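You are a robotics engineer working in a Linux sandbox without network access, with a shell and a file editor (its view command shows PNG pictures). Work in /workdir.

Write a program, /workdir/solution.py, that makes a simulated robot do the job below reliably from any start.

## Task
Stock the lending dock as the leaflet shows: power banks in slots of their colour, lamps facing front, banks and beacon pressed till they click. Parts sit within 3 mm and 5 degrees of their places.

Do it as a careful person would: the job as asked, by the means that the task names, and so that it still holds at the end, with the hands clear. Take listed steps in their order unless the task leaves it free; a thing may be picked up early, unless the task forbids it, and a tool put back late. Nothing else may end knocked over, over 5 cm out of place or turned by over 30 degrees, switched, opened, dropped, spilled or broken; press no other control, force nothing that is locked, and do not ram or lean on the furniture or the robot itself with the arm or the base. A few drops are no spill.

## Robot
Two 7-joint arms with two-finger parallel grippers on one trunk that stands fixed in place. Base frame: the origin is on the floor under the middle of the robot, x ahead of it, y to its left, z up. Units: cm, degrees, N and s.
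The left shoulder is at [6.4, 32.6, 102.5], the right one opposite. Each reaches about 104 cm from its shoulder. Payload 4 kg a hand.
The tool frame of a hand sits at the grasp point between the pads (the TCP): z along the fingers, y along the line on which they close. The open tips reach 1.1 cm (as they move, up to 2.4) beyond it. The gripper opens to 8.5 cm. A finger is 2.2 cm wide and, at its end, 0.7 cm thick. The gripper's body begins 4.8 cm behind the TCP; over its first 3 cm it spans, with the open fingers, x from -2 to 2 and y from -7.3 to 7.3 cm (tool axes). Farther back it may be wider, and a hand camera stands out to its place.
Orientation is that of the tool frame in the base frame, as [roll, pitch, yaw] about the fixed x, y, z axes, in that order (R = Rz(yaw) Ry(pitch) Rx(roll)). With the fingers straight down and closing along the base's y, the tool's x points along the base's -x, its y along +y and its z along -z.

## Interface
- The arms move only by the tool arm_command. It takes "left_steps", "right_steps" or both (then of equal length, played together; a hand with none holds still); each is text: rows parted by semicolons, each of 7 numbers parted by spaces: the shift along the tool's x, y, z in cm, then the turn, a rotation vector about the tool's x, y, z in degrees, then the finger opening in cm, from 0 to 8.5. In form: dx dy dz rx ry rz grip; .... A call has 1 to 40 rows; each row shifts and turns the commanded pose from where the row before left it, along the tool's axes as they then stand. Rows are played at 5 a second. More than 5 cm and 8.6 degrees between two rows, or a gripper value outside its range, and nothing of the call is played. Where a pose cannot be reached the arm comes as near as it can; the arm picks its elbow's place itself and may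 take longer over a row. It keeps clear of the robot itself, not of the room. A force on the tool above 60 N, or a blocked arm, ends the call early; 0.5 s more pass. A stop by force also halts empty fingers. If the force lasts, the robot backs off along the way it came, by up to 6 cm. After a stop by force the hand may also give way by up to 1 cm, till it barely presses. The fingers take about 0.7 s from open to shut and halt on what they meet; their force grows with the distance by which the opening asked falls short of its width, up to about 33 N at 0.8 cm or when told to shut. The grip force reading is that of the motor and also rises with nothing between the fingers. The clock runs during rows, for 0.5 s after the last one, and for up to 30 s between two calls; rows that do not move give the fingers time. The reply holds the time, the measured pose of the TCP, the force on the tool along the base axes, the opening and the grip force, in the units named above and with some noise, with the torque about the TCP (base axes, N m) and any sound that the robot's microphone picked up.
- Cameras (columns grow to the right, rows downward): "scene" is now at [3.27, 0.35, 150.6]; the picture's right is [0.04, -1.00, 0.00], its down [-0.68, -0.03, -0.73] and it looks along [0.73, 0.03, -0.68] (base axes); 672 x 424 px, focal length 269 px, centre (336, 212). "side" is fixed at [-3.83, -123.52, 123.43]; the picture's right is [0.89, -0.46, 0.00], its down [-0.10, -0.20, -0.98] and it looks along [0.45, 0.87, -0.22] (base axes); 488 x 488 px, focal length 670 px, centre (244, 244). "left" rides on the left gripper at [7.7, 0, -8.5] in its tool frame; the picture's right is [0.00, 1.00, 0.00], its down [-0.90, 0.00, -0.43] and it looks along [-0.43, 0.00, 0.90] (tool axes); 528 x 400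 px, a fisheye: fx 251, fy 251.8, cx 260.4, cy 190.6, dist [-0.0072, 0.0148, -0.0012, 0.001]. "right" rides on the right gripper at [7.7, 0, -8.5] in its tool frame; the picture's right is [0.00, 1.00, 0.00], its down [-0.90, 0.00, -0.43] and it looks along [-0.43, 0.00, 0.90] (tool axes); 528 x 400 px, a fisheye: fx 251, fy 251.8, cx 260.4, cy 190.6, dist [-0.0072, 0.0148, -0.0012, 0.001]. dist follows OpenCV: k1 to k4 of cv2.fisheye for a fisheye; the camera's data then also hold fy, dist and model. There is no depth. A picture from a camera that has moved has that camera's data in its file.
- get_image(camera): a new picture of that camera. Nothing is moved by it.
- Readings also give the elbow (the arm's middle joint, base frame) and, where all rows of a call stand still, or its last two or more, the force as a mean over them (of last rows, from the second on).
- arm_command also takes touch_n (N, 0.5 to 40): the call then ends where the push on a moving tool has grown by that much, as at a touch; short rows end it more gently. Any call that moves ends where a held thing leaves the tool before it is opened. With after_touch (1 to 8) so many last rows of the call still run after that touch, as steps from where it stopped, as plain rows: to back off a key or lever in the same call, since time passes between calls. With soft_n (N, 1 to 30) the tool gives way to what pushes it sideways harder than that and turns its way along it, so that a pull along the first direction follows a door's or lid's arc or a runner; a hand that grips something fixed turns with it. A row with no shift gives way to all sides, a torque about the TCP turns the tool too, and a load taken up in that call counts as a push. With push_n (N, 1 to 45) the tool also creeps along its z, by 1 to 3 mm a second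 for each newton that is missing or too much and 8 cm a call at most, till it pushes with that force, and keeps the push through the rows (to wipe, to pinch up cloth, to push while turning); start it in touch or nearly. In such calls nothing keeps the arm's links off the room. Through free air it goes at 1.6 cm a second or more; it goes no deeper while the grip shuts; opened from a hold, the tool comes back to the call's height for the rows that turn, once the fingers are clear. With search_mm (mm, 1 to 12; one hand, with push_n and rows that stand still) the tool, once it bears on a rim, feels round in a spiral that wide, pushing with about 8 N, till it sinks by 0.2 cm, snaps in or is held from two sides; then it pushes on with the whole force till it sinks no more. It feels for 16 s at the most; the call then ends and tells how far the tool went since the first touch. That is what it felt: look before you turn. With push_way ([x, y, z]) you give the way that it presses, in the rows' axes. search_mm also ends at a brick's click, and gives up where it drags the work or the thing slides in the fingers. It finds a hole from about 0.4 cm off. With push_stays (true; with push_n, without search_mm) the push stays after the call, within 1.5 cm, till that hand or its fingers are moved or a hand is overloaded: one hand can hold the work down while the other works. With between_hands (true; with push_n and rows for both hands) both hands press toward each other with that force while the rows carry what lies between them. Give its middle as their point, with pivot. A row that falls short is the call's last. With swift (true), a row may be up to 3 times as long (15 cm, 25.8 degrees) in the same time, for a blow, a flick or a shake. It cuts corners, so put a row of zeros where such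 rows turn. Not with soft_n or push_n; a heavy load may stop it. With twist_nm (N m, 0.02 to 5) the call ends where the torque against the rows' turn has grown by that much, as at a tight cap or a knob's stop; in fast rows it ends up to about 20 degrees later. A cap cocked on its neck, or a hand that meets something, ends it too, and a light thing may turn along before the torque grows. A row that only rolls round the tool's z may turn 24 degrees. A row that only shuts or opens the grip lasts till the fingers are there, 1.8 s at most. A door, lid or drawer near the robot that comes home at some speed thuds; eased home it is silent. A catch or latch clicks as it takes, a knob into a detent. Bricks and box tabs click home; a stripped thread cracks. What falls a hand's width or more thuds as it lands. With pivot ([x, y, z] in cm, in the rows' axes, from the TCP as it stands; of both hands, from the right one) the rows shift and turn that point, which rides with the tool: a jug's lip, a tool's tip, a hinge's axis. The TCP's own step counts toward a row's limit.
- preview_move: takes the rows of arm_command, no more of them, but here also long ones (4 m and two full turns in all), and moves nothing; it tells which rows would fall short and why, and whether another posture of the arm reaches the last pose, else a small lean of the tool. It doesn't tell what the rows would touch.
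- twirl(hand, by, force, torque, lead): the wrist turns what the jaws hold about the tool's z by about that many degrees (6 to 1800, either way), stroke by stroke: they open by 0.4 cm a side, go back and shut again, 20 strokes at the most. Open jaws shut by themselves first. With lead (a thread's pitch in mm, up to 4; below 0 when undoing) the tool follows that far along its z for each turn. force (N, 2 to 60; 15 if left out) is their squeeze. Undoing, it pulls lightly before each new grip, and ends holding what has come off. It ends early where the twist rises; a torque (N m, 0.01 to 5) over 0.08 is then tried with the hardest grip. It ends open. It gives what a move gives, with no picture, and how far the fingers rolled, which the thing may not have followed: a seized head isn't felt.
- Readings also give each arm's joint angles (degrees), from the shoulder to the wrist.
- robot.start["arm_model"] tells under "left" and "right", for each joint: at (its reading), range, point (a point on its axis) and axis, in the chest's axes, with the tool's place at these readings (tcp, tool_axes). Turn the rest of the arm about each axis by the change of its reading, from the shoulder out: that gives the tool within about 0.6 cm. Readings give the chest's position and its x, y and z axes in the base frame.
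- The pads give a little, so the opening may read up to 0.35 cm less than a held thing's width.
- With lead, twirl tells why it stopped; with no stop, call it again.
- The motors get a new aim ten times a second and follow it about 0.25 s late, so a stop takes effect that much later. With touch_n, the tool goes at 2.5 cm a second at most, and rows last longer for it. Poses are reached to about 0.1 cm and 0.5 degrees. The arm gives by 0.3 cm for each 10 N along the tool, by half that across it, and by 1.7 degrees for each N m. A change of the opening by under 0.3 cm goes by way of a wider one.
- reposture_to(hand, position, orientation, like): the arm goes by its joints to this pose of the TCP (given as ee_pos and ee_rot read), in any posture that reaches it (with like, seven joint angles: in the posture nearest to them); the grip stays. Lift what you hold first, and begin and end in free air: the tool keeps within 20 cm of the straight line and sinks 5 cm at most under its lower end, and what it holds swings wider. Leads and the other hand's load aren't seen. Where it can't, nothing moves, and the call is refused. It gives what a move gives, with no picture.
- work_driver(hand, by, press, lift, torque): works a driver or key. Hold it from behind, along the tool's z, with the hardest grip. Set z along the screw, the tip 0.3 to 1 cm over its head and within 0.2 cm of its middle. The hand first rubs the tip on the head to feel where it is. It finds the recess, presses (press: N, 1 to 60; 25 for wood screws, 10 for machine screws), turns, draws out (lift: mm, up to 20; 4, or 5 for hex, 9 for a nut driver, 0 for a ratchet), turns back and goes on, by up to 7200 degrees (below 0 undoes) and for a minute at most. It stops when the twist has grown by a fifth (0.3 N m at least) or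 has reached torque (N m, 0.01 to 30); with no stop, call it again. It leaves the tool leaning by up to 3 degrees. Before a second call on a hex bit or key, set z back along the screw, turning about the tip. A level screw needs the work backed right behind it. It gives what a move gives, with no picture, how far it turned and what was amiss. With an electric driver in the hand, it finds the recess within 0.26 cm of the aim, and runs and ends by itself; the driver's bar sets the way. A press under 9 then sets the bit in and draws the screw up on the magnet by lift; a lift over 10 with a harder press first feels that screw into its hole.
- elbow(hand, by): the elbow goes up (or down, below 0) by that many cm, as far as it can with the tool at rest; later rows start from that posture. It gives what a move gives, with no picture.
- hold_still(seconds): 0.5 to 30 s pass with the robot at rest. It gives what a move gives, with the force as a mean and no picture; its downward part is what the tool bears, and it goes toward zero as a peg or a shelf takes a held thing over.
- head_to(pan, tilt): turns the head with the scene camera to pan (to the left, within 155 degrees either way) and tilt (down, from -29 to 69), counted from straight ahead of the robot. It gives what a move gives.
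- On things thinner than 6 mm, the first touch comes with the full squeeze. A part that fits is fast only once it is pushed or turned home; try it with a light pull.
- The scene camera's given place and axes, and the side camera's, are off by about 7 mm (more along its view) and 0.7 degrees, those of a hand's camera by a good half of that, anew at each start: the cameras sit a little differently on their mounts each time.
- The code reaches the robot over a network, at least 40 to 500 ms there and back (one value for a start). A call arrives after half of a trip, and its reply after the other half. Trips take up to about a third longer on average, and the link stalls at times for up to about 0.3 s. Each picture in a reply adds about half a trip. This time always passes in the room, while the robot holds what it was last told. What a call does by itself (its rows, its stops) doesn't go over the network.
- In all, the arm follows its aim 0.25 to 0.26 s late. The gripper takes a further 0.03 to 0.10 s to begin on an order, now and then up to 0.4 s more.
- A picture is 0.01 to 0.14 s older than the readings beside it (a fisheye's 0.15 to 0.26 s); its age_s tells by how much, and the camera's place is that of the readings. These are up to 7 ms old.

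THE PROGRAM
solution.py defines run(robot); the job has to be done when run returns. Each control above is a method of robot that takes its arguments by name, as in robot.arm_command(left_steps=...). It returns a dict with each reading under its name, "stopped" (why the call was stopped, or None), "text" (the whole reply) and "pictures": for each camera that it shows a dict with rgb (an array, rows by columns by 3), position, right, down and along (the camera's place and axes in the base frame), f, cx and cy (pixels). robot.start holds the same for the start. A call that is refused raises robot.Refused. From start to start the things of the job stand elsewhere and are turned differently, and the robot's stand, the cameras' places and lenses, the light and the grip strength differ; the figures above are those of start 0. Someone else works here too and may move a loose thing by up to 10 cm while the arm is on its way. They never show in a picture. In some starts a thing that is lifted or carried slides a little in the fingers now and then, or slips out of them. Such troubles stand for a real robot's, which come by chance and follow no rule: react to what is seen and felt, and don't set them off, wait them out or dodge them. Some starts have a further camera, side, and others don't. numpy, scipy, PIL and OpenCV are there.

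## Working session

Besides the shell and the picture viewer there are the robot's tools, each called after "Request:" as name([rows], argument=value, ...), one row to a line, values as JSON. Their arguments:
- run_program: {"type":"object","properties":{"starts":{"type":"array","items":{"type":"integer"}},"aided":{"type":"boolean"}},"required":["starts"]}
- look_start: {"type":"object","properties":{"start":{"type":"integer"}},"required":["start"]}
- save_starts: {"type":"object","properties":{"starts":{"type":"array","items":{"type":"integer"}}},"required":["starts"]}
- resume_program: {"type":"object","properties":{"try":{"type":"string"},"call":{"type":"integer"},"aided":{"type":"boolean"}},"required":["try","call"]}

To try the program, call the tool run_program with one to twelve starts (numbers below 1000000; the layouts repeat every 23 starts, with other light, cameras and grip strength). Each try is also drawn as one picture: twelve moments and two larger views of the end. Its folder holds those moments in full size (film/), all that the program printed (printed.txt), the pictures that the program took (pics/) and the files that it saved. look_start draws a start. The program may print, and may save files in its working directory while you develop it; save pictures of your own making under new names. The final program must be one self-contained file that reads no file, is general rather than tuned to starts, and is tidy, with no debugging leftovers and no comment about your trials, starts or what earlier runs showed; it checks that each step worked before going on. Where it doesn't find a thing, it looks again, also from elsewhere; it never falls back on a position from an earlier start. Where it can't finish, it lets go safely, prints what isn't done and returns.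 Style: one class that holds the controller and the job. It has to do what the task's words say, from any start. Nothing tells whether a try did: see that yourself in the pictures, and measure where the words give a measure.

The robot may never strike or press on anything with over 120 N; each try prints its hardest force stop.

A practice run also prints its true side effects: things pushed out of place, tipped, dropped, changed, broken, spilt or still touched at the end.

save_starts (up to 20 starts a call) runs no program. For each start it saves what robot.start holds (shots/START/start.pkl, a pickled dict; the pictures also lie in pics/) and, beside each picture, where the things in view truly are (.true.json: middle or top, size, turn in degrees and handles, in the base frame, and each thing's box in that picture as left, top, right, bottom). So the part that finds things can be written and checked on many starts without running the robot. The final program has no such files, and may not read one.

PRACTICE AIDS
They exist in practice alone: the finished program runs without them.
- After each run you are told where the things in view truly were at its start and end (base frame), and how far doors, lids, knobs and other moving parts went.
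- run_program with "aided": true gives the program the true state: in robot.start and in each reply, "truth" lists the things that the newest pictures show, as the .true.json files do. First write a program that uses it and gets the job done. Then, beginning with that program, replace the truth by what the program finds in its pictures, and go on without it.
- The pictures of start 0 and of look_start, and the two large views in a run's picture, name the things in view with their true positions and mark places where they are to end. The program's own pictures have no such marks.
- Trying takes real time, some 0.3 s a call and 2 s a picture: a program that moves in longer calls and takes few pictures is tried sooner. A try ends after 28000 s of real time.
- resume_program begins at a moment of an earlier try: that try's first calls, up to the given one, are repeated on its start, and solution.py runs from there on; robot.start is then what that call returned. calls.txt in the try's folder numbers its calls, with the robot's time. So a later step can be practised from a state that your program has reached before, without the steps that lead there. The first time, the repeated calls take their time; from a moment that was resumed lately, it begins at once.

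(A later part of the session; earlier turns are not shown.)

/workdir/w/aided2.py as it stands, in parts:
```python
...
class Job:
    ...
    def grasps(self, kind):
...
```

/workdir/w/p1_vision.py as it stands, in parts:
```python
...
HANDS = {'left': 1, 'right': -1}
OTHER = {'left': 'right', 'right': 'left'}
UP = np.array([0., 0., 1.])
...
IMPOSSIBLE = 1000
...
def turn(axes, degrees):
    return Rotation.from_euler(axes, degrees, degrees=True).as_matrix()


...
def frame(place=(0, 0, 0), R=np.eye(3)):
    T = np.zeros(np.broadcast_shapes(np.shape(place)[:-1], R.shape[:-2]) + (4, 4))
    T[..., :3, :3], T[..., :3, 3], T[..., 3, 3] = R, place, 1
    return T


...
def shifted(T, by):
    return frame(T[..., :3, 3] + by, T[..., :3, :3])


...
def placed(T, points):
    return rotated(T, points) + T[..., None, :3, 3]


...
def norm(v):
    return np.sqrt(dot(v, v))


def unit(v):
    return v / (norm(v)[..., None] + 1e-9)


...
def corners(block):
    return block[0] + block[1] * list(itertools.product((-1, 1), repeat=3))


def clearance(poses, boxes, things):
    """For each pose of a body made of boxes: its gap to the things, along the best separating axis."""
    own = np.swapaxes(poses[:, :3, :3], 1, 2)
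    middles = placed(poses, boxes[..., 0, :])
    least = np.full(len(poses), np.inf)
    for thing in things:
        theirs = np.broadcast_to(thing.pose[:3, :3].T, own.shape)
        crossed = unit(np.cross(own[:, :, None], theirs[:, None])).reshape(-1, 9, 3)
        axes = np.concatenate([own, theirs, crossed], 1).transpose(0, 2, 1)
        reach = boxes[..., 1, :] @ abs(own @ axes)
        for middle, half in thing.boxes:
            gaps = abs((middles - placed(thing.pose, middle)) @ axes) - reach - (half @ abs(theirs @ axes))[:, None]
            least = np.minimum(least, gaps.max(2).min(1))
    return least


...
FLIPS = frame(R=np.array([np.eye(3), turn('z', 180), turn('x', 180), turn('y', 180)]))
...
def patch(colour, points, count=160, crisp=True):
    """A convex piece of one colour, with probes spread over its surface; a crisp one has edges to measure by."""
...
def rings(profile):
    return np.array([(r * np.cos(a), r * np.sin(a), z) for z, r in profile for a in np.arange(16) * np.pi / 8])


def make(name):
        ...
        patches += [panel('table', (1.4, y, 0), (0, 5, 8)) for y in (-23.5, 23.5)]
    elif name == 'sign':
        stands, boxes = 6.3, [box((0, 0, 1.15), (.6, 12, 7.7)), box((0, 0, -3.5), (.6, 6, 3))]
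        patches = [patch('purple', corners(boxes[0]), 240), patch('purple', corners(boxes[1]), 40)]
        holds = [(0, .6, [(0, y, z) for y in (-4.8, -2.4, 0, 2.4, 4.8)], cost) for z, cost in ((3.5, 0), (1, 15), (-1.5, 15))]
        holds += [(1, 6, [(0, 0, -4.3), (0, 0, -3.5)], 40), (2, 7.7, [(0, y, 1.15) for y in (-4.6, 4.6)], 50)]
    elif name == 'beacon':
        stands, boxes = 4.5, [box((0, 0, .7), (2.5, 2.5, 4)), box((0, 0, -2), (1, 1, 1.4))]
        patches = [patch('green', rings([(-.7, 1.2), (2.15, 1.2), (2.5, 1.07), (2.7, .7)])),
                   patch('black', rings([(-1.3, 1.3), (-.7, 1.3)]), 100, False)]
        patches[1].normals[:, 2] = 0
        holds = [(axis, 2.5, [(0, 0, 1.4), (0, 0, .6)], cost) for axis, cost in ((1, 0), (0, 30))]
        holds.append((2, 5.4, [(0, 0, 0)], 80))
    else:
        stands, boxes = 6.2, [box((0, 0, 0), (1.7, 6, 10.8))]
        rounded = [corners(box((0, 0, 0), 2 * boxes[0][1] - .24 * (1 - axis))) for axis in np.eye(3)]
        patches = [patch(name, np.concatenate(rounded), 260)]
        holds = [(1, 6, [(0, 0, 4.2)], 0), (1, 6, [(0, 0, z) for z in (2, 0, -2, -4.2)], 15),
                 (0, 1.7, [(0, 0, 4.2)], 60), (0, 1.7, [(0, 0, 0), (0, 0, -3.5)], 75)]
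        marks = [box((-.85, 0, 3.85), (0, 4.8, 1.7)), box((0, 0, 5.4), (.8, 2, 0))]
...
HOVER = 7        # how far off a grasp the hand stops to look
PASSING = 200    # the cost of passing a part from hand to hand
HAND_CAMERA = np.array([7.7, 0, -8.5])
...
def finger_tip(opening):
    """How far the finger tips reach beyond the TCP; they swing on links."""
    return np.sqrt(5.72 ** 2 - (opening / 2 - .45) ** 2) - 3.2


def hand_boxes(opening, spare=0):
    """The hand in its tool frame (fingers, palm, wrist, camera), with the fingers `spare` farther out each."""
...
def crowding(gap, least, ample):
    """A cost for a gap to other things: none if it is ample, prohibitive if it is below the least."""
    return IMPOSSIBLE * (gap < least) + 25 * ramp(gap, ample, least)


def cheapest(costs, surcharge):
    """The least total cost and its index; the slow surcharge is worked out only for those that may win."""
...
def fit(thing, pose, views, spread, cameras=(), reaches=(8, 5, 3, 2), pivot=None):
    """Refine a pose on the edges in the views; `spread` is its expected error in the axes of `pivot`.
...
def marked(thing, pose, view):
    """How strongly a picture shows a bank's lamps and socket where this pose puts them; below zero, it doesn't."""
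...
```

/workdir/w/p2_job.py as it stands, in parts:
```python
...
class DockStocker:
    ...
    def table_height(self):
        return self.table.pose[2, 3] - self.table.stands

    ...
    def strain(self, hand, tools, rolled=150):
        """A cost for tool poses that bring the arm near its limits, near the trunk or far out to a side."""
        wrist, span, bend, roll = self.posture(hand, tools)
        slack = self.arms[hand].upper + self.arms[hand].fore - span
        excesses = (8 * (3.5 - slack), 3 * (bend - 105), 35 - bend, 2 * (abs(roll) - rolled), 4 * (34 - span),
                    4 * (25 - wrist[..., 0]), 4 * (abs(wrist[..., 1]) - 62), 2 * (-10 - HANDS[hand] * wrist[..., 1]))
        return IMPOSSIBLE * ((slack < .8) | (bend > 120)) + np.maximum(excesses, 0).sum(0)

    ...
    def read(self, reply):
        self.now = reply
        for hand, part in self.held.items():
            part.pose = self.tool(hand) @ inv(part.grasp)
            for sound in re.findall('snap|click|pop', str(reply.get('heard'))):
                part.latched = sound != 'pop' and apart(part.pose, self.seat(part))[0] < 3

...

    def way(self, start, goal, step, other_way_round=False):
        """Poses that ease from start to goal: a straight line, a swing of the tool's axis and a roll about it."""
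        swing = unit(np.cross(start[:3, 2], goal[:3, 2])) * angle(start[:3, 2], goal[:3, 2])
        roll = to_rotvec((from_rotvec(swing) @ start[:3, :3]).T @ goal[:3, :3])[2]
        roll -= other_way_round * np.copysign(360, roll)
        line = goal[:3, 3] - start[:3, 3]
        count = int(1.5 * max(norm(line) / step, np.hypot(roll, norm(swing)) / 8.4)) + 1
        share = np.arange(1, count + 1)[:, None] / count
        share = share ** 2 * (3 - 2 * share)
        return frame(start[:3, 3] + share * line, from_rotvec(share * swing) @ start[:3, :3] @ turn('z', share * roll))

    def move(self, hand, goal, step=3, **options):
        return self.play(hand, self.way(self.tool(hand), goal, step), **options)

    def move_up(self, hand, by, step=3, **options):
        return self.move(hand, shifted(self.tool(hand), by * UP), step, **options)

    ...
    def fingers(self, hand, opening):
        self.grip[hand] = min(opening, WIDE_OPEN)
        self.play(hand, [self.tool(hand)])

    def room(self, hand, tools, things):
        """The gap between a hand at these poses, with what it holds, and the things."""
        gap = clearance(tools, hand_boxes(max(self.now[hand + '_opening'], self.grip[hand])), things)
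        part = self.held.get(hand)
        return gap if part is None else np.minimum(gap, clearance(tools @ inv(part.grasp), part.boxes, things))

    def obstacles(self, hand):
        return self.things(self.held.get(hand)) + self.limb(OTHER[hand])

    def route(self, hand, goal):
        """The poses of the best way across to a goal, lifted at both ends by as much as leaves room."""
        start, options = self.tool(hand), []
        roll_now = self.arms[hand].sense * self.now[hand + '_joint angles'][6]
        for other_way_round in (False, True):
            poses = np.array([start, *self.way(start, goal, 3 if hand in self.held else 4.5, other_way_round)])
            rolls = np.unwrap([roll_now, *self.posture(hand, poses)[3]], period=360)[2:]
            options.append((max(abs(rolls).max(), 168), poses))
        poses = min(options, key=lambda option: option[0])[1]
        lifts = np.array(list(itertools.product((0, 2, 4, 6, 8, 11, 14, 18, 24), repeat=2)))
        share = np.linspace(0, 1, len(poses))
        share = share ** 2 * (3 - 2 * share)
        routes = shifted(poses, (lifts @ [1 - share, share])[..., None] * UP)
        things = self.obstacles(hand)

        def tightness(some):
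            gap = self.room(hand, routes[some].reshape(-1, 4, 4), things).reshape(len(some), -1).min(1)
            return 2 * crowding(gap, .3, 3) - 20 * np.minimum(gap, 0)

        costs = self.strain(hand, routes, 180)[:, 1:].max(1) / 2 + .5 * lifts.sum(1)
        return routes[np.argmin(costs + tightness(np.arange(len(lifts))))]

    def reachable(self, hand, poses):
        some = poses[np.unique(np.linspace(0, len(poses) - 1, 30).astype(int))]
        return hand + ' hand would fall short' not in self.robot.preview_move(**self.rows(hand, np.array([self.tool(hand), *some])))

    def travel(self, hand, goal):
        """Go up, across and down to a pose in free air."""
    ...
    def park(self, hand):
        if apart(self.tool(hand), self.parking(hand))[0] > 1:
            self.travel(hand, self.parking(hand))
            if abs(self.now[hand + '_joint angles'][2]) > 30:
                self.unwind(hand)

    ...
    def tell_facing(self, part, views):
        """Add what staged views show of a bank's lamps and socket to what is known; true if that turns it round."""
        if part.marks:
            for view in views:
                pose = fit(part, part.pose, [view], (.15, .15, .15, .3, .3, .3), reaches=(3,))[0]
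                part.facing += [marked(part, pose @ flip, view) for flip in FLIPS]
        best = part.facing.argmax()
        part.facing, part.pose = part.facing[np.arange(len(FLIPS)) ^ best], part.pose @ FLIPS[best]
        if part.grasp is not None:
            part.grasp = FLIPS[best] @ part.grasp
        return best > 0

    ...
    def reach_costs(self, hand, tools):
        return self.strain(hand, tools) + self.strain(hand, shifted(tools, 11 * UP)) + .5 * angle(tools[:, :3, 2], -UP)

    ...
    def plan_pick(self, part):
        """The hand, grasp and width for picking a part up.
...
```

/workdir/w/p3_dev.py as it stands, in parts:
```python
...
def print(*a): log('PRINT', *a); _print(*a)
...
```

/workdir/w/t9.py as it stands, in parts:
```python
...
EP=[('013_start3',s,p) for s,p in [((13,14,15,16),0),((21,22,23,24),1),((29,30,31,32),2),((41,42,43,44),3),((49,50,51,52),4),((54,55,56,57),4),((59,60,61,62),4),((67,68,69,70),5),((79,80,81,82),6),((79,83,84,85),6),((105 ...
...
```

```bash
cd /workdir; sed -n 420,700p w/p2_job.py
```

```text
            if share > .85:
                break
        share, pose = max(results, key=lambda result: result[0])
        slid = apart(part.pose, pose)[0]
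        if share > .3:
            part.pose, part.grasp = pose, inv(pose) @ tool
            self.tell_facing(part, views)
        return slid, share

    # ------------------------------------------------------------ choosing grasps

    def seat_poses(self, part):
        """The poses in which a part counts as seated, with a cost; the round beacon may be turned if need be."""
        turns = range(0, 360, 30) if part.name == 'beacon' else [0]
        return [(self.seat(part) @ frame(R=turn('z', by)), 40 * (by > 0) + 20 * (by % 90 > 0)) for by in turns]

    def reach_costs(self, hand, tools):
        return self.strain(hand, tools) + self.strain(hand, shifted(tools, 11 * UP)) + .5 * angle(tools[:, :3, 2], -UP)

    def access_costs(self, tools, widths, spare, things, least):
        """A cost for how narrowly the opened hand gets to these grasps and away from them."""
        shapes = {width: hand_boxes(width, spare) for width in set(widths)}
        boxes = np.array([shapes[width] for width in widths])
        gaps = [clearance(drawn_back(tools, distance), boxes, things) for distance in (0, 2, 4.5, HOVER)]
        return crowding(np.min(gaps, 0), least, least + .25)

    def seating(self, hand, part, grasps, widths, costs, surcharge=lambda some: 0):
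        """The cheapest of the grasps with which the hand can seat the part: total cost, index and the seat's pose."""
        things, options = self.things(part), []
        glance = angle(placed(grasps, HAND_CAMERA[None])[:, 0] + 5 * UP, UP)
        for seat, extra in self.seat_poses(part):
            tools = seat @ grasps
            quick = costs + extra + self.reach_costs(hand, tools) + .6 * np.maximum(0, 20 - glance)
            if not options or quick.min() < min(option[0] for option in options):
                options.append((*cheapest(quick, lambda some: surcharge(some) + self.access_costs(
                    tools[some], widths[some], RELEASE, things, .1)), seat))
        return min(options, key=lambda option: option[0])

    def passing_costs(self, giving, taking, width_given, width_taken):
        """A cost for how narrowly one hand's grasps, in the part's frame, leave room for the other hand's grasp."""
        shapes = {width: hand_boxes(width, SPARE) for width in {*width_given, width_taken}}
        boxes, taker = np.array([shapes[width] for width in width_given]), shapes[width_taken]
        gaps = [clearance(backed_off(giving, one), boxes, [Record(pose=backed_off(taking, other), boxes=taker)])
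                for one, other in ((0, 0), (0, 4), (0, 10), (4, 0), (10, 0))]
        return crowding(np.min(gaps, 0), 1, 3)

    def plan_pick(self, part):
        """The hand, grasp and width for picking a part up.

        Best is a grasp that also seats it, next one that lets the other hand take it, last any that gets it out.
        """
        grasps, widths, costs = grasps_of(part)
        tools, things, plans = part.pose @ grasps, self.things(part), []

        def access(some, least=.08):
            return self.access_costs(tools[some], widths[some], SPARE, things, least)

        picking = {hand: costs + self.reach_costs(hand, tools) - 10 * HANDS[hand] * np.tanh(part.pose[1, 3] / 30) + 10
                   for hand in HANDS}
        for hand in HANDS:
            plans.append((*self.seating(hand, part, grasps, widths, picking[hand], access)[:2], hand))
        for hand in HANDS if min(plans)[0] > PASSING else ():
            cost, taken, _ = self.seating(OTHER[hand], part, grasps, widths, costs)
            total = picking[hand] + cost + PASSING
            plans.append((*cheapest(total, lambda some: access(some) + self.passing_costs(
                grasps[some], grasps[taken], widths[some], widths[taken])), hand))
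        for hand in HANDS if min(plans)[0] >= IMPOSSIBLE else ():
            plans.append((*cheapest(picking[hand], lambda some: 3 * access(some, -.15)), hand))
        cost, best, hand = min(plans)
        if cost >= IMPOSSIBLE:
            raise RuntimeError('no hand can get hold of it')
        return hand, grasps[best], widths[best]

    def plan_passing(self, giver, part):
        """The other hand's grasp and its width, and the part's pose in the air at which the two hands meet."""
        taker = OTHER[giver]
        grasps, widths, costs = grasps_of(part)
        cost, best, _ = self.seating(taker, part, grasps, widths, costs, lambda some: self.passing_costs(
            grasps[some], part.grasp, widths[some], part.width))
        places = [(self.dock.pose[0, 3] + x, y, self.table_height() + z) for x in (-18, -8) for y in (-8, 8) for z in (22, 30)]
        meetings = frame(np.array(places)[:, None], self.orientations[:4000]).reshape(-1, 4, 4)
        tools = {giver: meetings @ part.grasp, taker: meetings @ grasps[best]}
        costs = sum(self.strain(hand, tools[hand]) + self.strain(hand, backed_off(tools[hand], 12))
                    + .3 * angle(tools[hand][:, :3, 2], np.array([.4, -HANDS[hand], -1])) for hand in HANDS)
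        things = self.things(part)
        total, meeting = cheapest(costs, lambda some: sum(
            crowding(clearance(backed_off(tools[hand][some], back), hand_boxes(WIDE_OPEN), things), 3, 6)
            for hand in HANDS for back in (0, 12)))
        if cost + total >= IMPOSSIBLE:
            raise RuntimeError('the hands find no way to pass it')
        return grasps[best], widths[best], meetings[meeting]

    # ------------------------------------------------------------ handling a part

    def close_on(self, hand, part, grasp, width):
        """Bring the open fingers round the part, feeling for anything in the way, and shut them."""
        goal = part.pose @ grasp
        start = self.tool(hand)
        if self.move(hand, goal, 2, touch_n=6):
            self.settle(hand, goal, .1)
        elif apart(self.tool(hand), goal)[0] < .5:
            self.move(hand, shifted(self.tool(hand), .3 * unit(start[:3, 3] - goal[:3, 3])))
        else:
            self.move(hand, start)
            raise RuntimeError('the fingers met something on the way to it')
        self.fingers(hand, 0)
        if abs(self.now[hand + '_opening'] - width) > min(.6, .7 * width):
            self.fingers(hand, width + 2 * SPARE)
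            self.move(hand, start)
            raise RuntimeError('the fingers did not get it')
        part.grasp, part.width, self.held = grasp, width, {hand: part}

    def pick(self, part, just_found):
        """Take a close look at the part from over the grasp, and grasp it; gives the hand."""
        for _ in range(3):
            hand, grasp, width = self.plan_pick(part)
            self.park(OTHER[hand])
            self.grip[hand] = min(WIDE_OPEN, width + 2 * SPARE)
            self.travel(hand, drawn_back(part.pose @ grasp, HOVER))
            views = self.staged([self.look(hand)], part)
            if not self.confirm(part, views) and not just_found:
                raise RuntimeError('it is not where it was')
            if not self.tell_facing(part, views):
                break
        else:
            raise RuntimeError('its front is not to be told from its back')
        self.move(hand, drawn_back(part.pose @ grasp, HOVER / 2 + 1))
        self.close_on(hand, part, grasp, width)
        return hand

    def pass_over(self, giver, part):
        taker = OTHER[giver]
        grasp, width, meeting = self.plan_passing(giver, part)
        self.park(taker)
        self.travel(giver, meeting @ part.grasp)
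        self.grip[taker] = min(WIDE_OPEN, width + 2.5)
        self.travel(taker, backed_off(meeting @ grasp, 12))
        self.move(taker, backed_off(meeting @ grasp, 8))
        self.measure_hold(giver, [self.look(hand) for hand in HANDS])
        if apart(part.pose, meeting)[1] > 45:
            self.move(taker, backed_off(meeting @ grasp, 12))
            return giver
        self.move(taker, backed_off(part.pose @ grasp, 6))
        given = part.width
        self.close_on(taker, part, grasp, width)
        self.fingers(giver, given + 2 * SPARE)
        self.move(giver, backed_off(self.tool(giver), 12))
        self.park(giver)
        return taker

    def line_up(self, hand, part, seat, thorough):
        """Hold the part over its seat, and measure it and the dock in the same pictures. Gives the seat's pose."""
        before = self.dock.pose
        self.travel(hand, shifted(seat, (self.depth(part) + 2.2) * UP) @ part.grasp)
        views = [self.look(hand)]
        pose, _, share = fit(self.dock, before, self.staged(views, self.dock), (.15, .15, .1, .01, .01, .2), reaches=(5, 3, 2))
        if share > .3:
            self.dock.pose = pose
        slid, share = self.measure_hold(hand, views) if part.marks and not thorough else (np.inf, 0)
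        if slid > .3 or share < .6 or part.facing[0] < part.facing[1:].max() + 6:
            views.append(self.look_at(OTHER[hand], part.pose[:3, 3], (-1, .8 * HANDS[OTHER[hand]], .6), 27))
            self.read(self.robot.hold_still(seconds=.5))
            self.check_hold(hand)
            self.measure_hold(hand, [self.look(hand), views[1]])
        return self.dock.pose @ inv(before) @ seat

    def insert(self, hand, part, seat):
        """Feel the part into its slot and press it home; false if that fails."""
        above = shifted(seat @ part.grasp, (self.depth(part) + .4) * UP)
        if not self.move(hand, above, 2, touch_n=5):
            return False
        self.settle(hand, above, .05)
        self.move_up(hand, -1.2, .4, touch_n=5)
        if self.height(part) > self.depth(part) - .4:
            down = (-self.tool(hand)[2, :3]).tolist()
            self.play(hand, [self.tool(hand)] * 2, push_n=10, search_mm=6, push_way=down)
        return self.press_home(hand, part)

    def press_home(self, hand, part):
        """Press a part that is in its slot till it clicks, the sign till it stands; failing that, draw it out."""
        if self.height(part) < self.depth(part) - .4 and not part.latched:
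            self.move_up(hand, -self.height(part) - 1.8, .7, touch_n=7 if part.name == 'sign' else 16)
        if part.latched or part.name == 'sign' and self.height(part) < .35:
            return True
        self.move_up(hand, self.depth(part) + 1.5 - self.height(part), 1, touch_n=20)
        return False

    def release(self, hand, spare):
        self.held.pop(hand, None)
        if self.grip[hand] == 0:
            self.fingers(hand, self.now[hand + '_opening'] + 2 * spare)
            self.move(hand, drawn_back(self.tool(hand), HOVER), 2)

    def set_down(self, hand):
        """Lower what the hand holds onto a free spot of the table."""
        part = self.held[hand]
        part.width = self.now[hand + '_opening']
        self.park(OTHER[hand])
        low = np.concatenate([placed(part.pose, corners(block)) for block in part.boxes])[:, 2].min()
        spots = np.mgrid[-26:-10:4, -32:33:4, 0:1].reshape(3, -1).T + self.dock.pose[:3, 3] * (1, 1, 0)
        tools = frame(spots + (self.table_height() + 4 + self.tool(hand)[2, 3] - low) * UP, self.tool(hand)[:3, :3])
        gap = self.room(hand, tools, self.things(part, self.table) + self.limb(OTHER[hand]))
        self.travel(hand, tools[np.argmin(self.strain(hand, tools) + crowding(gap, 1, 8))])
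        self.move_up(hand, -8, 1, touch_n=4)

    def free_hands(self):
        """Put down whatever is held, and park both hands."""
        for hand in HANDS:
            if hand in self.held and self.now[hand + '_opening'] > .15:
                with contextlib.suppress(RuntimeError, self.robot.Refused):
                    self.set_down(hand)
            self.release(hand, SPARE)
        for hand in HANDS:
            self.park(hand)

    def carry(self, hand, part):
        """Lift a grasped part and put it into its seat; gives the hand that then holds it."""
        part.latched = False
        if not self.move_up(hand, 4, 1.5, touch_n=20):
            self.release(hand, RELEASE)
            raise RuntimeError('it does not come free')
        for attempt in range(5):
            cost, _, seat = self.seating(hand, part, part.grasp[None], np.array([part.width]), np.zeros(1))
            if cost > 2 * PASSING:
                hand = self.pass_over(hand, part)
                continue
            seat = self.line_up(hand, part, seat, attempt > 0)
            if apart(part.pose, seat)[1] < 30 and self.insert(hand, part, seat):
                return hand
        raise RuntimeError('it does not go into its seat')

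    def bring(self, part, just_found):
        """Take one part from where it is to its seat, and see that it stays there."""
        hand = self.pick(part, just_found)
        if not (self.is_in_seat(part) and self.press_home(hand, part)):
            hand = self.carry(hand, part)
        self.release(hand, RELEASE)
        part.pose, part.grasp = self.seat(part), None
        if not (self.confirm(part, self.staged([self.look(hand)], part)) and self.is_home(part)):
            raise RuntimeError('it is not to be seen in its seat')

    # ------------------------------------------------------------ the job

    def stock(self, part):
        """Seat a part, looking for it anew after each mishap."""
        for attempt in range(5):
            try:
                if attempt or part.pose is None:
                    self.free_hands()
                    self.find_again(part)
                if part.pose is None:
                    raise RuntimeError('it is not to be seen')
                if not self.is_home(part):
                    self.bring(part, attempt > 0)
                part.pose, part.seated = self.seat(part), True
                return
            except (RuntimeError, self.robot.Refused) as mishap:
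                print(f'{part.name}: {mishap}')

    def run(self):
        try:
            for hand in HANDS:
                self.unwind(hand)
                self.park(hand)
            self.survey()
            for part in self.parts:
                self.stock(part)
        except (RuntimeError, self.robot.Refused) as mishap:
            print(f'Stopped: {mishap}')
        with contextlib.suppress(RuntimeError, self.robot.Refused):
            self.free_hands()
        undone = [part.name for part in self.parts if not part.seated]
        print('Not in the dock: ' + ', '.join(undone) if undone else 'The dock is stocked.')


def run(robot):
    DockStocker(robot).run()
```

```bash
cd /workdir; cat w/p3_dev.py; cat w/x_drop.py; cat w/build.sh; cat w/t9.py; cat w/more_ep.py; cat w/rp.py; cat w/brief.py; cat w/seg.sh; ls; ls tries 2>/dev/null | tail -30
```

```text
# ================================================================ DEVELOPMENT ONLY
import pickle, time, traceback
np.set_printoptions(suppress=True, linewidth=220, precision=2)
_LOG = open('log.txt', 'w')
_TN = {'sign': 'dock sign', 'beacon': 'ready beacon', 'dock': 'lending dock'}
_print = print
def log(*a): _LOG.write(' '.join(map(str, a)) + '\n'); _LOG.flush()
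def print(*a): log('PRINT', *a); _print(*a)
def P6(T): return None if T is None else np.round([*T[:3, 3], *to_rotvec(T[:3, :3])], 2)
def _state(j):
    th = [j.table, j.dock, j.leaflet, *j.racks, *j.parts]
    return dict(mounts=j.mounts, whites=j.whites, grip=j.grip, held={h: [q is p for q in j.parts].index(True) for h, p in j.held.items()},
                things=[{k: v for k, v in vars(t).items() if k in ('pose', 'facing', 'grasp', 'width', 'seated')} for t in th])
class Spy:
    def __init__(s, r): s.r = r; s.start = r.start; s.Refused = r.Refused; s.n = 0; s.truth = []; s.job = None; s.calls = 0
    def __getattr__(s, name):
        def call(**kw):
            s.calls += 1
            try: r = getattr(s.r, name)(**kw)
            except s.Refused as e: log('   REFUSED', name, e); raise
            if name == 'get_image':
                s.n += 1; s.truth = r.get('truth', [])
                if KEEP: pickle.dump((r, s.job.now, _state(s.job)), open(f'shot_{s.n:03d}.pkl', 'wb'))
                log(f'   pic {s.n} call {s.calls}', kw['camera'])
            elif name == 'preview_move':
                if any('short' in k for k in r): log('   PREVIEW', r['text'][:400])
            else:
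                odd = [l[:90] for l in r['text'].split('\n') if not l.startswith(('left_', 'right_', 'chest', 'head ', 'clock', 'stops so', 'left joints', 'right joints'))]
                h = kw.get('hand') or ('left' if 'left_steps' in kw else 'right')
                if odd: log('   !', s.calls, r['clock'], h, odd, r[h + '_ee_pos'], r[h + '_wrist_force'], r[h + '_opening'])
            return r
        return call
def _err(job, part):
    c = [t for t in job.robot.truth if _TN.get(part.name, part.name + ' power') in t['name']]
    if not c or part.pose is None: return ''
    t = min(c, key=lambda t: norm(t['centre'] - part.pose[:3, 3]))
    return f"err {np.round(part.pose[:3, 3] - t['centre'], 2)} yaw {wrap(np.degrees(np.arctan2(-part.pose[0, 1], part.pose[1, 1])) - t['yaw'] - 90):.1f} tilt {angle(part.pose[:3, 2], UP):.1f}/{t['tilt']}"
def _wrap(name, after):
    f = getattr(DockStocker, name)
    def g(self, *a, **k):
        t = time.process_time(); r = f(self, *a, **k); m = after(self, r, *a)
        if m is not None: log(f"{self.now['clock']:6.1f} {name}({time.process_time() - t:.1f}s)", m)
        return r
    setattr(DockStocker, name, g)
_fit = fit
def fit(*a, **k):
    r = _fit(*a, **k); fit.share = round(r[2], 2); return r
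_support = support
def support(t, poses, *a):
    r = _support(t, poses, *a)
    if len(poses) == 1: support.seen.append((round(r[0][0] / max(r[1][0], 1), 2), getattr(fit, 'share', 0)))
    return r
support.seen = []
def _seen():
    o = ' '.join(f'{a}/{b}' for a, b in support.seen[-2:]); support.seen = []; return o
_wrap('search', lambda s, r, t, v: f'{t.name} {P6(t.pose)} {np.round(t.facing)} {_err(s, t)} [{_seen()}]')
_wrap('survey', lambda s, r: f"dock {P6(s.dock.pose)} mounts {' '.join(str(P6(m)) for m in s.mounts.values())}")
_wrap('plan_pick', lambda s, r, p: f'{p.name} {r[0]} at {r[1][:3, 3]} z {r[1][:3, 2]} cam {r[1][:3, 0]} w {r[2]}')
_wrap('plan_passing', lambda s, r, h, p: f'at {r[0][:3, 3]} z {r[0][:3, 2]} cam {r[0][:3, 0]} w {r[1]} meet {P6(r[2])}')
_wrap('confirm', lambda s, r, p, v: f'{p.name} {r} {fit.share} {np.round(p.facing)} {_err(s, p)}')
_wrap('measure_hold', lambda s, r, h, v: f'{len(v)} views slid {r[0]:.2f} share {r[1]:.2f} G {s.held[h].grasp[:3, 3]} {np.round(s.held[h].facing)} {_err(s, s.held[h])}')
_wrap('line_up', lambda s, r, h, p, *a: f'dock {P6(s.dock.pose)}')
_wrap('insert', lambda s, r, h, p, seat: f"{r} click {p.latched} off {np.round(p.pose[:3, 3] - seat[:3, 3], 2)} F {s.now[h + '_wrist_force']}")
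_wrap('unwind', lambda s, r, h: f"{h} {s.now[h + '_joint angles']}")
_wrap('travel', lambda s, r, h, g: f"{h} {np.round(g[:3, 3])} z {g[:3, 2]} j {np.round(s.now[h + '_joint angles']).astype(int)} model {np.round(s.posture(h, g)[1:])} off {np.round(apart(s.tool(h), g), 1)}" if VERBOSE else None)
def run(robot):
    spy = Spy(robot); job = spy.job = DockStocker(spy)
    try: job.run()
    except Exception: log(traceback.format_exc()); raise
    log('END', job.now['clock'], 'cpu', time.process_time())

_line_up = DockStocker.line_up
def line_up(self, hand, part, seat, thorough):
    k = [p is part for p in self.parts].index(True)
    if k in DROP and not getattr(part, 'dropped', False):
        part.dropped = True
        rnd = np.random.default_rng(int(abs(self.robot.start['left_ee_pos'][0]) * 100) + k + SEED)
        poses = self.route(hand, shifted(seat, (self.depth(part) + 2.2) * UP) @ part.grasp)
        f = rnd.uniform(*FRACTION)
        self.play(hand, [*self.way(self.tool(hand), poses[0], 3), *poses[1:max(1, int(f * len(poses)))]])
        log('DROPPING', part.name, round(f, 2), P6(part.pose))
        held, self.held = self.held, {}
        self.fingers(hand, part.width + .8); self.play(hand, [self.tool(hand)] * 3); self.held = held
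        self.fingers(hand, 0)
    return _line_up(self, hand, part, seat, thorough)
DockStocker.line_up = line_up
#!/bin/bash
# usage: build.sh [final | 'python settings' [extra file]]
cd /workdir
if [ "$1" = final ]; then cat w/p1_vision.py w/p2_job.py > solution.py; else
( cat w/p1_vision.py w/p2_job.py w/p3_dev.py; echo "KEEP=False; VERBOSE=False"; echo "$1"; [ -n "$2" ] && cat $2 ) > solution.py; fi
python3 -c "import ast;ast.parse(open('solution.py').read())" && wc -l solution.py
# replay searches for fallen parts
exec(open('/workdir/w/rp.py').read())
EP=[('013_start3',s,p) for s,p in [((13,14,15,16),0),((21,22,23,24),1),((29,30,31,32),2),((41,42,43,44),3),((49,50,51,52),4),((54,55,56,57),4),((59,60,61,62),4),((67,68,69,70),5),((79,80,81,82),6),((79,83,84,85),6),((105,106,107,108),7)]]
EP+=[('013_start9',s,p) for s,p in [((13,14,15,16),0),((17,18,19,20),0),((30,31,32,33),1),((36,37,38,39),1),((46,47,48,49),2),((54,55,56,57),3),((64,65,66,67),4),((76,77,78,79),5),((84,85,86,87),6),((84,88,89,90),6),((113,114,115,116),7)]]
exec(open('/workdir/w/more_ep.py').read())
def episode(run,shots,p):
    rs=[replay(run,k) for k in shots]; job=rs[-1][0]; views=[v for _,v in rs]; part=job.parts[p]
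    job.table.pose[:2,3]=job.dock.pose[:2,3]+(6,0)
    tr=[t for j,_ in rs for t in j.truth if TN.get(part.name,part.name+' power') in t['name']]
    others=[q for q in job.parts if q is not part and q.name==part.name and q.pose is not None]
    tr=[t for t in tr if all(norm(t['centre']-q.pose[:3,3])>1 for q in others)]
    return job,views,part,tr[-1] if tr else None
if __name__=='__main__':
  for n in eval(sys.argv[1]) if len(sys.argv)>1 else range(len(EP)):
    job,views,part,t=episode(*EP[n]); o=''
    job.search(part,views[:1]); o+='head '+('None' if part.pose is None else f"{norm(part.pose[:2,3]-t['centre'][:2]):.1f}")
    t0=time.time(); job.search(part,views); dt=time.time()-t0
    if part.pose is None: print(n,part.name,o,'NOT FOUND',t['centre']); continue
    try: h,G,w=job.plan_pick(part); pl=f'{h} w{w} at {G[:3,3]} z {(part.pose@G)[:3,2]}'
    except RuntimeError: pl='NO GRASP'
    print(n,part.name,o,f"{dt:.0f}s err",part.pose[:3,3]-t['centre'],f"tilt {angle(part.pose[:3,2],UP):.0f}/{t['tilt']}",pl,flush=True)
# replay helper: job, view = replay(run, shot)
import sys,time,pickle,glob,re; sys.path.insert(0,'/workdir/w')
for f in ('p1_vision','p2_job','ov'): exec(open(f'/workdir/w/{f}.py').read())
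np.set_printoptions(suppress=True,linewidth=200,precision=2)
def P6(T): return None if T is None else np.round([*T[:3, 3], *to_rotvec(T[:3, :3])], 2)
TN = {'sign': 'dock sign', 'beacon': 'ready beacon', 'dock': 'lending dock'}
_start=pickle.load(open('/workdir/shots/0/start.pkl','rb'))
def replay(run,k,mounts=None):
    r,now,st=pickle.load(open(f'/workdir/runs/{run}/shot_{k:03d}.pkl','rb'))
    job=DockStocker(Record(start=_start,Refused=KeyError,get_image=lambda camera:r)); job.now=now
    job.mounts,job.whites,job.grip=mounts or st['mounts'],st['whites'],st['grip']
    for t,d in zip([job.table,job.dock,job.leaflet,*job.racks,*job.parts],st['things']): vars(t).update(d)
    job.held={h:job.parts[i] for h,i in st['held'].items()}
    job.truth=r.get('truth',[])
    return job,job.look(list(r['pictures'])[0])
def truth(job,part):
    c=[t for t in job.truth if TN.get(part.name,part.name+' power') in t['name']]
    if not c: return None
    t=min(c,key=lambda t:norm(t['centre']-part.pose[:3,3])); return frame(t['centre'],turn('z',t['yaw']+90))
def crop(view,part,im,scale,half=60):
    u=pixels(view,placed(inv(view.pose),part.pose[None,:3,3]))[0]
    h,w=view.rgb.shape[:2]
    if view.camera!='scene': u=np.array([w-1,h-1])-u
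    x,y=np.int32(np.clip(u,half,(w-half,h-half))*scale); return im[y-half*scale:y+half*scale,x-half*scale:x+half*scale]
# only the unusual lines of logs
import sys,re,glob,numpy as np
for run in sys.argv[1:]:
  for d in sorted(glob.glob(f'/workdir/runs/{run}*')):
    print('==',d.split('/')[-1]); pic=0
    for l in open(d+'/log.txt'):
        l=l.rstrip(); m=re.match(r'\s+pic (\d+)',l)
        if m: pic=m[1]; continue
        e=re.search(r'err \[([^\]]*)\]',l); err=np.abs(np.array(e[1].split(),float)).max() if e else 0
        odd=err>.33 or re.search('PRINT|END|REFUSED|PREVIEW|DROPP|Trace|Error|plan_passing|first touch|blocked|thud|False',l) and 'True click False' not in l
        if 'insert' in l and 'True click False' in l: odd=abs(float(re.search(r'off \[([^\]]*)\]',l)[1].split()[2]))>.25
        m=re.search(r'slid ([\d.]+) share ([\d.]+)',l)
        if m and (float(m[1])>.3 or float(m[2])<.65): odd=True
        m=re.search(r'confirm\S* \w+ True ([\d.]+)',l)
        if m and float(m[1])<.6: odd=True
        m=re.search(r'search\(([\d.]+)s',l)
        if m and float(m[1])>9: odd=True
        if 'unwind' in l and float(l.split()[0])>30: odd=True
        if l.startswith('   !') and not re.search('heard: snap|changed by as much',l): odd=True
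        if odd: print(f'[{pic}]',re.sub(r'\s+',' ',l)[:190])
#!/bin/bash
# seg.sh RUN 'from pattern' [nth] [lines]
awk -v p="$2" -v n=${3:-1} '$0~p{c++} c>=n' /workdir/runs/$1/log.txt | grep -v "line_up\|unwind" | sed -e "s/the force on the tool changed by as much as was asked; the/touch/" -e 's/\[ *2\. *2\. *-2\. *-2\.\]//' -e 's/  */ /g' | awk '/^ pic/{printf "[%s%s]",$2,substr($5,1,1); next}{print}' | cut -c1-${5:-185} | head -${4:-30}
pics
runs
shots
solution.py
start0
w
```

```bash
cd /workdir; python3 - <<'E'
import re
p='w/p2_job.py'; s=open(p).read()
old=s[s.index("        if part.marks:\n            for view in views:"):s.index("        best = part.facing.argmax()")]
new='''        if not part.marks:
            return False
        for view in views:
            pose = fit(part, part.pose, [view], (.15, .15, .15, .3, .3, .3), reaches=(3,))[0]
            part.facing += [marked(part, pose @ flip, view) for flip in FLIPS]
'''
s=s.replace(old,new); open(p,'w').write(s)
p='w/p1_vision.py'; s=open(p).read()
old=s[s.index("        patches = [patch('green'"):s.index("        holds = [(axis, 2.5")]
new='''        dome = patch('green', rings([(-.7, 1.2), (2.15, 1.2), (2.5, 1.07), (2.7, .7)]))
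        collar = patch('black', rings([(-1.3, 1.3), (-.7, 1.3)]), 100, False)
        dome.normals[dome.normals[:, 2] < -.9] = collar.normals[collar.normals[:, 2] > .9] = 0
        patches = [dome, collar]
'''
s=s.replace(old,new); open(p,'w').write(s)
E
cat w/more_ep.py; echo ---; for r in 018_start19 018_start7; do grep -n "pic\|PRINT\|DROPP" runs/$r/log.txt | awk '/pic/{printf "[%s%s]",$3,substr($6,1,1); next}{print}' | cut -c1-260 | tail -22; echo; done
```

```text
---
[21s][22l][23l][24l][plan_pick(3.6s)a][25l][26l][27r][28r][29l][30r][31r][plan_pick(0.4s)a][32l]80:DROPPING yellow 0.51 [60.54 25.06 94.74 -2.83  3.61 89.98]
82:PRINT yellow: it is not in the fingers
[33s][34l][35l][36l][plan_pick(1.7s)a][37l][38l][39r][40l][41l][plan_pick(0.5s)a][42r]105:DROPPING yellow 0.26 [ 67.85 -16.73  95.14   0.21  -0.09   6.3 ]
107:PRINT yellow: it is not in the fingers
[43s][44r][45r][46r][47r][48r][49r][plan_pick(3.6s)a][50r][51l][52r][53l][54r][55l][56l][plan_pick(0.7s)a][57l]138:DROPPING teal 0.35 [ 68.74  28.11  95.09  -0.11  -0.09 -12.7 ]
140:PRINT teal: it is not in the fingers
[58s][59l][60l][61l]147:PRINT teal: no hand can get hold of it
[62s][63l][64l][65l]154:PRINT teal: no hand can get hold of it
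[66s][67l][68l][69l]161:PRINT teal: no hand can get hold of it
[70s][71l][72l][73l]169:PRINT teal: no hand can get hold of it
[red[][74l]173:DROPPING red 0.65 [58.94 20.95 95.15  0.12  0.39 -6.4 ]
175:PRINT red: it is not in the fingers
[75s][76l][77l][78l][red[][79l][80l][81r][82r][83l][84r][85r][beacon[][86r]203:DROPPING beacon 0.74 [61.75 -9.26 92.32 -0.2  -0.2   2.4 ]
205:PRINT beacon: it is not in the fingers
[87s][88r][89r][90r][beacon[][91r]216:PRINT beacon: the hands find no way to pass it
[92s][93r][94r][95r][beacon[][96r][97r][98l][99r][100r][101l][102r][103r][104l][105r][106r][107l][108r][109r][110l][111r]263:PRINT beacon: it does not go into its seat
[112s][113l][114l][115l][116l][117l][118l][119l][120l][121l][122r][123r][124r][125l][126l][127l][128l][129l][130l][131r][132r][133r]303:PRINT beacon: it is not to be seen
[134s][135l][136l][137l][138l][139l][140l][141r][142r][143r][144l][145l][146l][beacon[][147r]331:PRINT beacon: it is not in the fingers
[sign[]333:PRINT sign: it is not in the fingers
[148s][149l][150l][151l][sign[][152l]344:DROPPING sign 0.59 [71.62 18.97 89.34  0.02  0.29 -7.92]
346:PRINT sign: it is not in the fingers
[153s][154l][155l][156l][sign[][157l][158l][159r][160l][161l]366:PRINT Not in the dock: teal, beacon

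[1s][2l][3l][4l][5l][6l][7r][8r][9r][10r][11r][plan_pick(0.2s)a][12r]31:DROPPING teal 0.27 [  55.15  -21.55   94.89   -0.4    -0.48 -169.3 ]
33:PRINT teal: it is not in the fingers
[13s][14r][15r][16r][plan_pick(0.3s)a][17r][18r][19l][20r][21r][plan_pick(0.5s)a][22r]58:DROPPING red 0.79 [60.76 -3.47 94.55 -0.1   0.1  -2.3 ]
59:PRINT red: it is not in the fingers
[23s][24l][25l][26l][plan_pick(6.4s)a][27l][28l][29r][30r][31l][32r][33r][plan_pick(0.4s)a][34l]85:DROPPING yellow 0.44 [ 56.43  19.54  94.94   0.    -0.   123.9 ]
87:PRINT yellow: it is not in the fingers
[35s][36l][37l][38l][plan_pick(0.6s)a][39l][40l][41l][plan_pick(0.5s)a][42r]107:DROPPING yellow 0.33 [ 64.45 -24.84  89.1    0.09  -0.11 -14.  ]
108:PRINT yellow: it is not in the fingers
[43s][44r][45r][46r][plan_pick(0.5s)a][47r][48r][49l][50r][51r][plan_pick(0.5s)a][52l]131:DROPPING teal 0.64 [59.15 12.22 94.78  0.21 -0.19  7.6 ]
132:PRINT teal: it is not in the fingers
[53s][54l][55l][56l][plan_pick(1.0s)a][57l][58l][59l][plan_pick(0.5s)a][60l]152:DROPPING red 0.09 [58.87 28.66 86.21 -0.2  -0.03 19.1 ]
153:PRINT red: it is not in the fingers
[61s][62l][63l][64l][plan_pick(5.8s)a][65l][66l][67r][68l][69r][70r][71l][72r][73r][plan_pick(0.7s)a][74r]185:DROPPING beacon 0.43 [ 53.83 -18.17  90.05  -0.09   0.11  -9.9 ]
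187:PRINT beacon: it is not in the fingers
[75s][76r][77r][78r]196:PRINT beacon: no hand can get hold of it
[79s][80r][81r][82r][beacon[][83r]208:PRINT beacon: the fingers met something on the way to it
[84s][85r][86r][87r]217:PRINT beacon: no hand can get hold of it
[88s][89r][90r][91r]225:PRINT beacon: no hand can get hold of it
[sign[][92l]229:DROPPING sign 0.74 [67.47  8.83 90.78  0.2  -0.09  4.43]
230:PRINT sign: it is not in the fingers
[93s][94l][95l][96l][sign[][97l][98l][99r][100r][101l][102r][103r]255:PRINT Not in the dock: beacon
```

```bash
cd /workdir; grep -n "if not part.marks" -A5 w/p2_job.py | head -8; grep -n "dome" w/p1_vision.py
cat > w/more_ep.py <<'E'
EP+=[('018_start1',(78,79,80,81),7),('018_start17',(80,81,82,83),6),('018_start17',(100,107,108,109),6),('018_start19',(87,88,89,90),6),('018_start19',(92,93,94,95),6),('018_start19',(58,59,60,61),4),('018_start7',(75,76,77,78),6),('018_start7',(84,85,86,87),6)]
E
timeout 550 python3 w/t9.py "range(22,30)" 2>&1 | cut -c1-200
```

```text
325:        if not part.marks:
326-            return False
327-        for view in views:
328-            pose = fit(part, part.pose, [view], (.15, .15, .15, .3, .3, .3), reaches=(3,))[0]
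329-            part.facing += [marked(part, pose @ flip, view) for flip in FLIPS]
330-        best = part.facing.argmax()
182:        dome = patch('green', rings([(-.7, 1.2), (2.15, 1.2), (2.5, 1.07), (2.7, .7)]))
184:        dome.normals[dome.normals[:, 2] < -.9] = collar.normals[collar.normals[:, 2] > .9] = 0
185:        patches = [dome, collar]
22 sign head 0.0 5s err [ 0.11 -0.12 -0.06] tilt 92/95 left w7.7 at [-0.94 -4.94  1.15] z [ 0.04  0.02 -1.  ]
23 beacon head None 4s err [0.1  0.06 0.03] tilt 176/180 right w2.5 at [-0.12  0.    0.04] z [ 0.01  0.01 -1.  ]
24 beacon head 0.4 4s err [ 0.08 -0.01 -1.26] tilt 165/180 left w2.5 at [-0.46  0.   -1.1 ] z [ 0.01 -0.   -1.  ]
25 beacon head 3.5 4s err [-0.02  0.09 -0.24] tilt 86/92 right w5.4 at [-2.01 -1.41  0.  ] z [ 0.12  0.56 -0.82]
26 beacon head 0.4 4s err [ 0.   -0.01  0.02] tilt 94/92 right w2.5 at [-1.94  0.    1.31] z [-0.41  0.02 -0.91]
27 teal head 2.8 3s err [ 0.07  0.02 -0.07] tilt 90/90 NO GRASP
28 beacon head 6.8 2s err [ 0.1  -0.07 -0.13] tilt 93/92 NO GRASP
29 beacon head 3.3 2s err [ 0.17 -0.1  -0.11] tilt 96/92 NO GRASP
```

```bash
cd /workdir; python3 - <<'E'
p='w/p2_job.py'; s=open(p).read()
def rep(a,b):
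    global s
    assert s.count(a)==1,(s.count(a),a); s=s.replace(a,b)
rep("def way(self, start, goal, step, other_way_round=False):","def way(self, start, goal, step, other_way_round=False, fewest=1):")
rep("count = int(1.5 * max(norm(line) / step, np.hypot(roll, norm(swing)) / 8.4)) + 1","count = max(int(1.5 * max(norm(line) / step, np.hypot(roll, norm(swing)) / 8.4)) + 1, fewest)")
rep("3 if hand in self.held else 4.5, other_way_round)])","3 if hand in self.held else 4, other_way_round, 8)])")
old=s[s.index("        things = self.obstacles(hand)\n\n        def tightness"):s.index("    def reachable(")]
rep(old,'''        gap = self.room(hand, routes.reshape(-1, 4, 4), self.obstacles(hand)).reshape(len(lifts), -1).min(1)
        costs = 2 * crowding(gap, .3, 3) - 20 * np.minimum(gap, 0) + self.strain(hand, routes, 180)[:, 1:].max(1) / 2
        too_steep = norm(np.diff(routes[..., :3, 3], axis=1)).max(1) > 4.8
        return routes[np.where(too_steep, np.inf, costs + .5 * lifts.sum(1)).argmin()]

''')
rep('''        if cost >= IMPOSSIBLE:
            raise RuntimeError('no hand can get hold of it')
        return hand, grasps[best], widths[best]
''','''        return (hand, grasps[best], widths[best]) if cost < IMPOSSIBLE else None
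''')
rep('''        """The hand, grasp and width for picking a part up.
''','''        """The hand, grasp and width for picking a part up; none if it is hemmed in.
''')
rep('''    # ------------------------------------------------------------ handling a part
''','''    def plan_shove(self, part):
        """The hand, its pose with shut fingers behind a part on the table, and the push that gets the part clear."""
        things, body = self.things(part, self.table), extent(part)
        middle, plans = body.mean(0), [(IMPOSSIBLE,)]
        turns = self.orientations[self.orientations[:, 2, 2] < -.85]
        lying = body[:, 2].min() < self.table_height() + 1
        for heading in turn('z', np.arange(0, 360, 10)[:, None])[:, :, 0] if lying else ():
            gaps = clearance(shifted(part.pose, np.outer(np.arange(SHOVE + 1), heading)), part.boxes, things)
            tip = middle + heading * (np.min((body - middle) @ heading) - 1.8)
            tip[2] = self.table_height() + 1
            tools = frame(tip - finger_tip(0) * turns[:, :, 2], turns)
            stations = [shifted(tools, by) for by in (*np.outer((3, 6, 10), UP), *np.outer((0, .3, .6, 1), SHOVE * heading))]
            for hand in HANDS:
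                costs = 200 * max(0, min(gaps[0], .3) - gaps.min()) + 40 * max(0, 7 - gaps[-1])
                costs += self.reach_costs(hand, tools) + self.reach_costs(hand, stations[-1])
                if costs.min() < min(plans)[0]:
                    cost, best = cheapest(costs, lambda some: crowding(np.min(
                        [clearance(station[some], hand_boxes(0), things) for station in stations], 0), .3, 1.5))
                    plans.append((cost, len(plans), hand, tools[best], SHOVE * heading))
        if min(plans)[0] >= IMPOSSIBLE:
            raise RuntimeError('no hand can get at it')
        return min(plans)[2:]

    # ------------------------------------------------------------ handling a part

    def shove(self, part):
        """Push a part that lies hemmed in out into the open, with the finger tips."""
        hand, tool, push = self.plan_shove(part)
        self.park(OTHER[hand])
        self.fingers(hand, .2)
        self.travel(hand, shifted(tool, 10 * UP))
        if self.move(hand, tool, 2, touch_n=4):
            self.move(hand, shifted(tool, push), 2, touch_n=6)
            self.move(hand, shifted(self.tool(hand), -unit(push)))
        self.move_up(hand, 10)
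''')
rep('''            hand, grasp, width = self.plan_pick(part)
''','''            plan = self.plan_pick(part)
            if plan is None:
                self.shove(part)
                raise RuntimeError('it lay hemmed in and had to be pushed clear')
            hand, grasp, width = plan
''')
rep("low = np.concatenate([placed(part.pose, corners(block)) for block in part.boxes])[:, 2].min()","low = extent(part)[:, 2].min()")
rep("        for attempt in range(5):\n            try:","        for attempt in range(8):\n            try:")
open(p,'w').write(s)
p='w/p1_vision.py'; s=open(p).read()
rep('''def clearance(poses, boxes, things):''','''def extent(thing):
    """The corners of a thing's boxes, in the base frame."""
    return placed(thing.pose, np.concatenate([corners(block) for block in thing.boxes]))


def clearance(poses, boxes, things):''')
rep('''PASSING = 200 ''','''SHOVE = 16       # how far the finger tips push a part that is hemmed in
PASSING = 200 ''')
open(p,'w').write(s)
p='w/p3_dev.py'; s=open(p).read()
rep("f'{p.name} {r[0]} at {r[1][:3, 3]} z {r[1][:3, 2]} cam {r[1][:3, 0]} w {r[2]}')","f'{p.name} {r[0]} at {r[1][:3, 3]} z {r[1][:3, 2]} cam {r[1][:3, 0]} w {r[2]}' if r else 'NO GRASP')\n_wrap('plan_shove', lambda s, r, p: f'SHOVE {p.name} {r[0]} at {r[1][:3, 3]} z {r[1][:3, 2]} push {r[2]}')")
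open(p,'w').write(s)
p='w/t9.py'; s=open(p).read()
old=s[s.index("    try: h,G,w"):s.index("    print(n,part.name,o,f\"{dt")]
rep(old,'''    t0=time.time(); plan=job.plan_pick(part); o+=f' plan {time.time()-t0:.0f}s'
    if plan: h,G,w=plan; pl=f'{h} w{w} at {G[:3,3]} z {(part.pose@G)[:3,2]}'
    else:
        t0=time.time()
        try: h,T,push=job.plan_shove(part); pl=f'SHOVE {h} from {T[:3,3]} z {T[:3,2]} push {push} part at {part.pose[:3,3]} {time.time()-t0:.0f}s'
        except RuntimeError: pl='NO WAY'
''')
open(p,'w').write(s)
E
timeout 550 python3 w/t9.py "[27,28,29]" 2>&1 | cut -c1-260
```

```text
27 teal head 2.8 plan 6s 3s err [ 0.07  0.02 -0.07] tilt 90/90 SHOVE left from [69.32 23.36 77.47] z [ 0.02  0.07 -1.  ] push [-15.76   2.78   0.  ] part at [61.57 24.92 74.73] 9s
28 beacon head 6.8 plan 24s 4s err [ 0.1  -0.07 -0.13] tilt 93/92 NO WAY
29 beacon head 3.3 plan 20s 3s err [ 0.17 -0.1  -0.11] tilt 96/92 NO WAY
```

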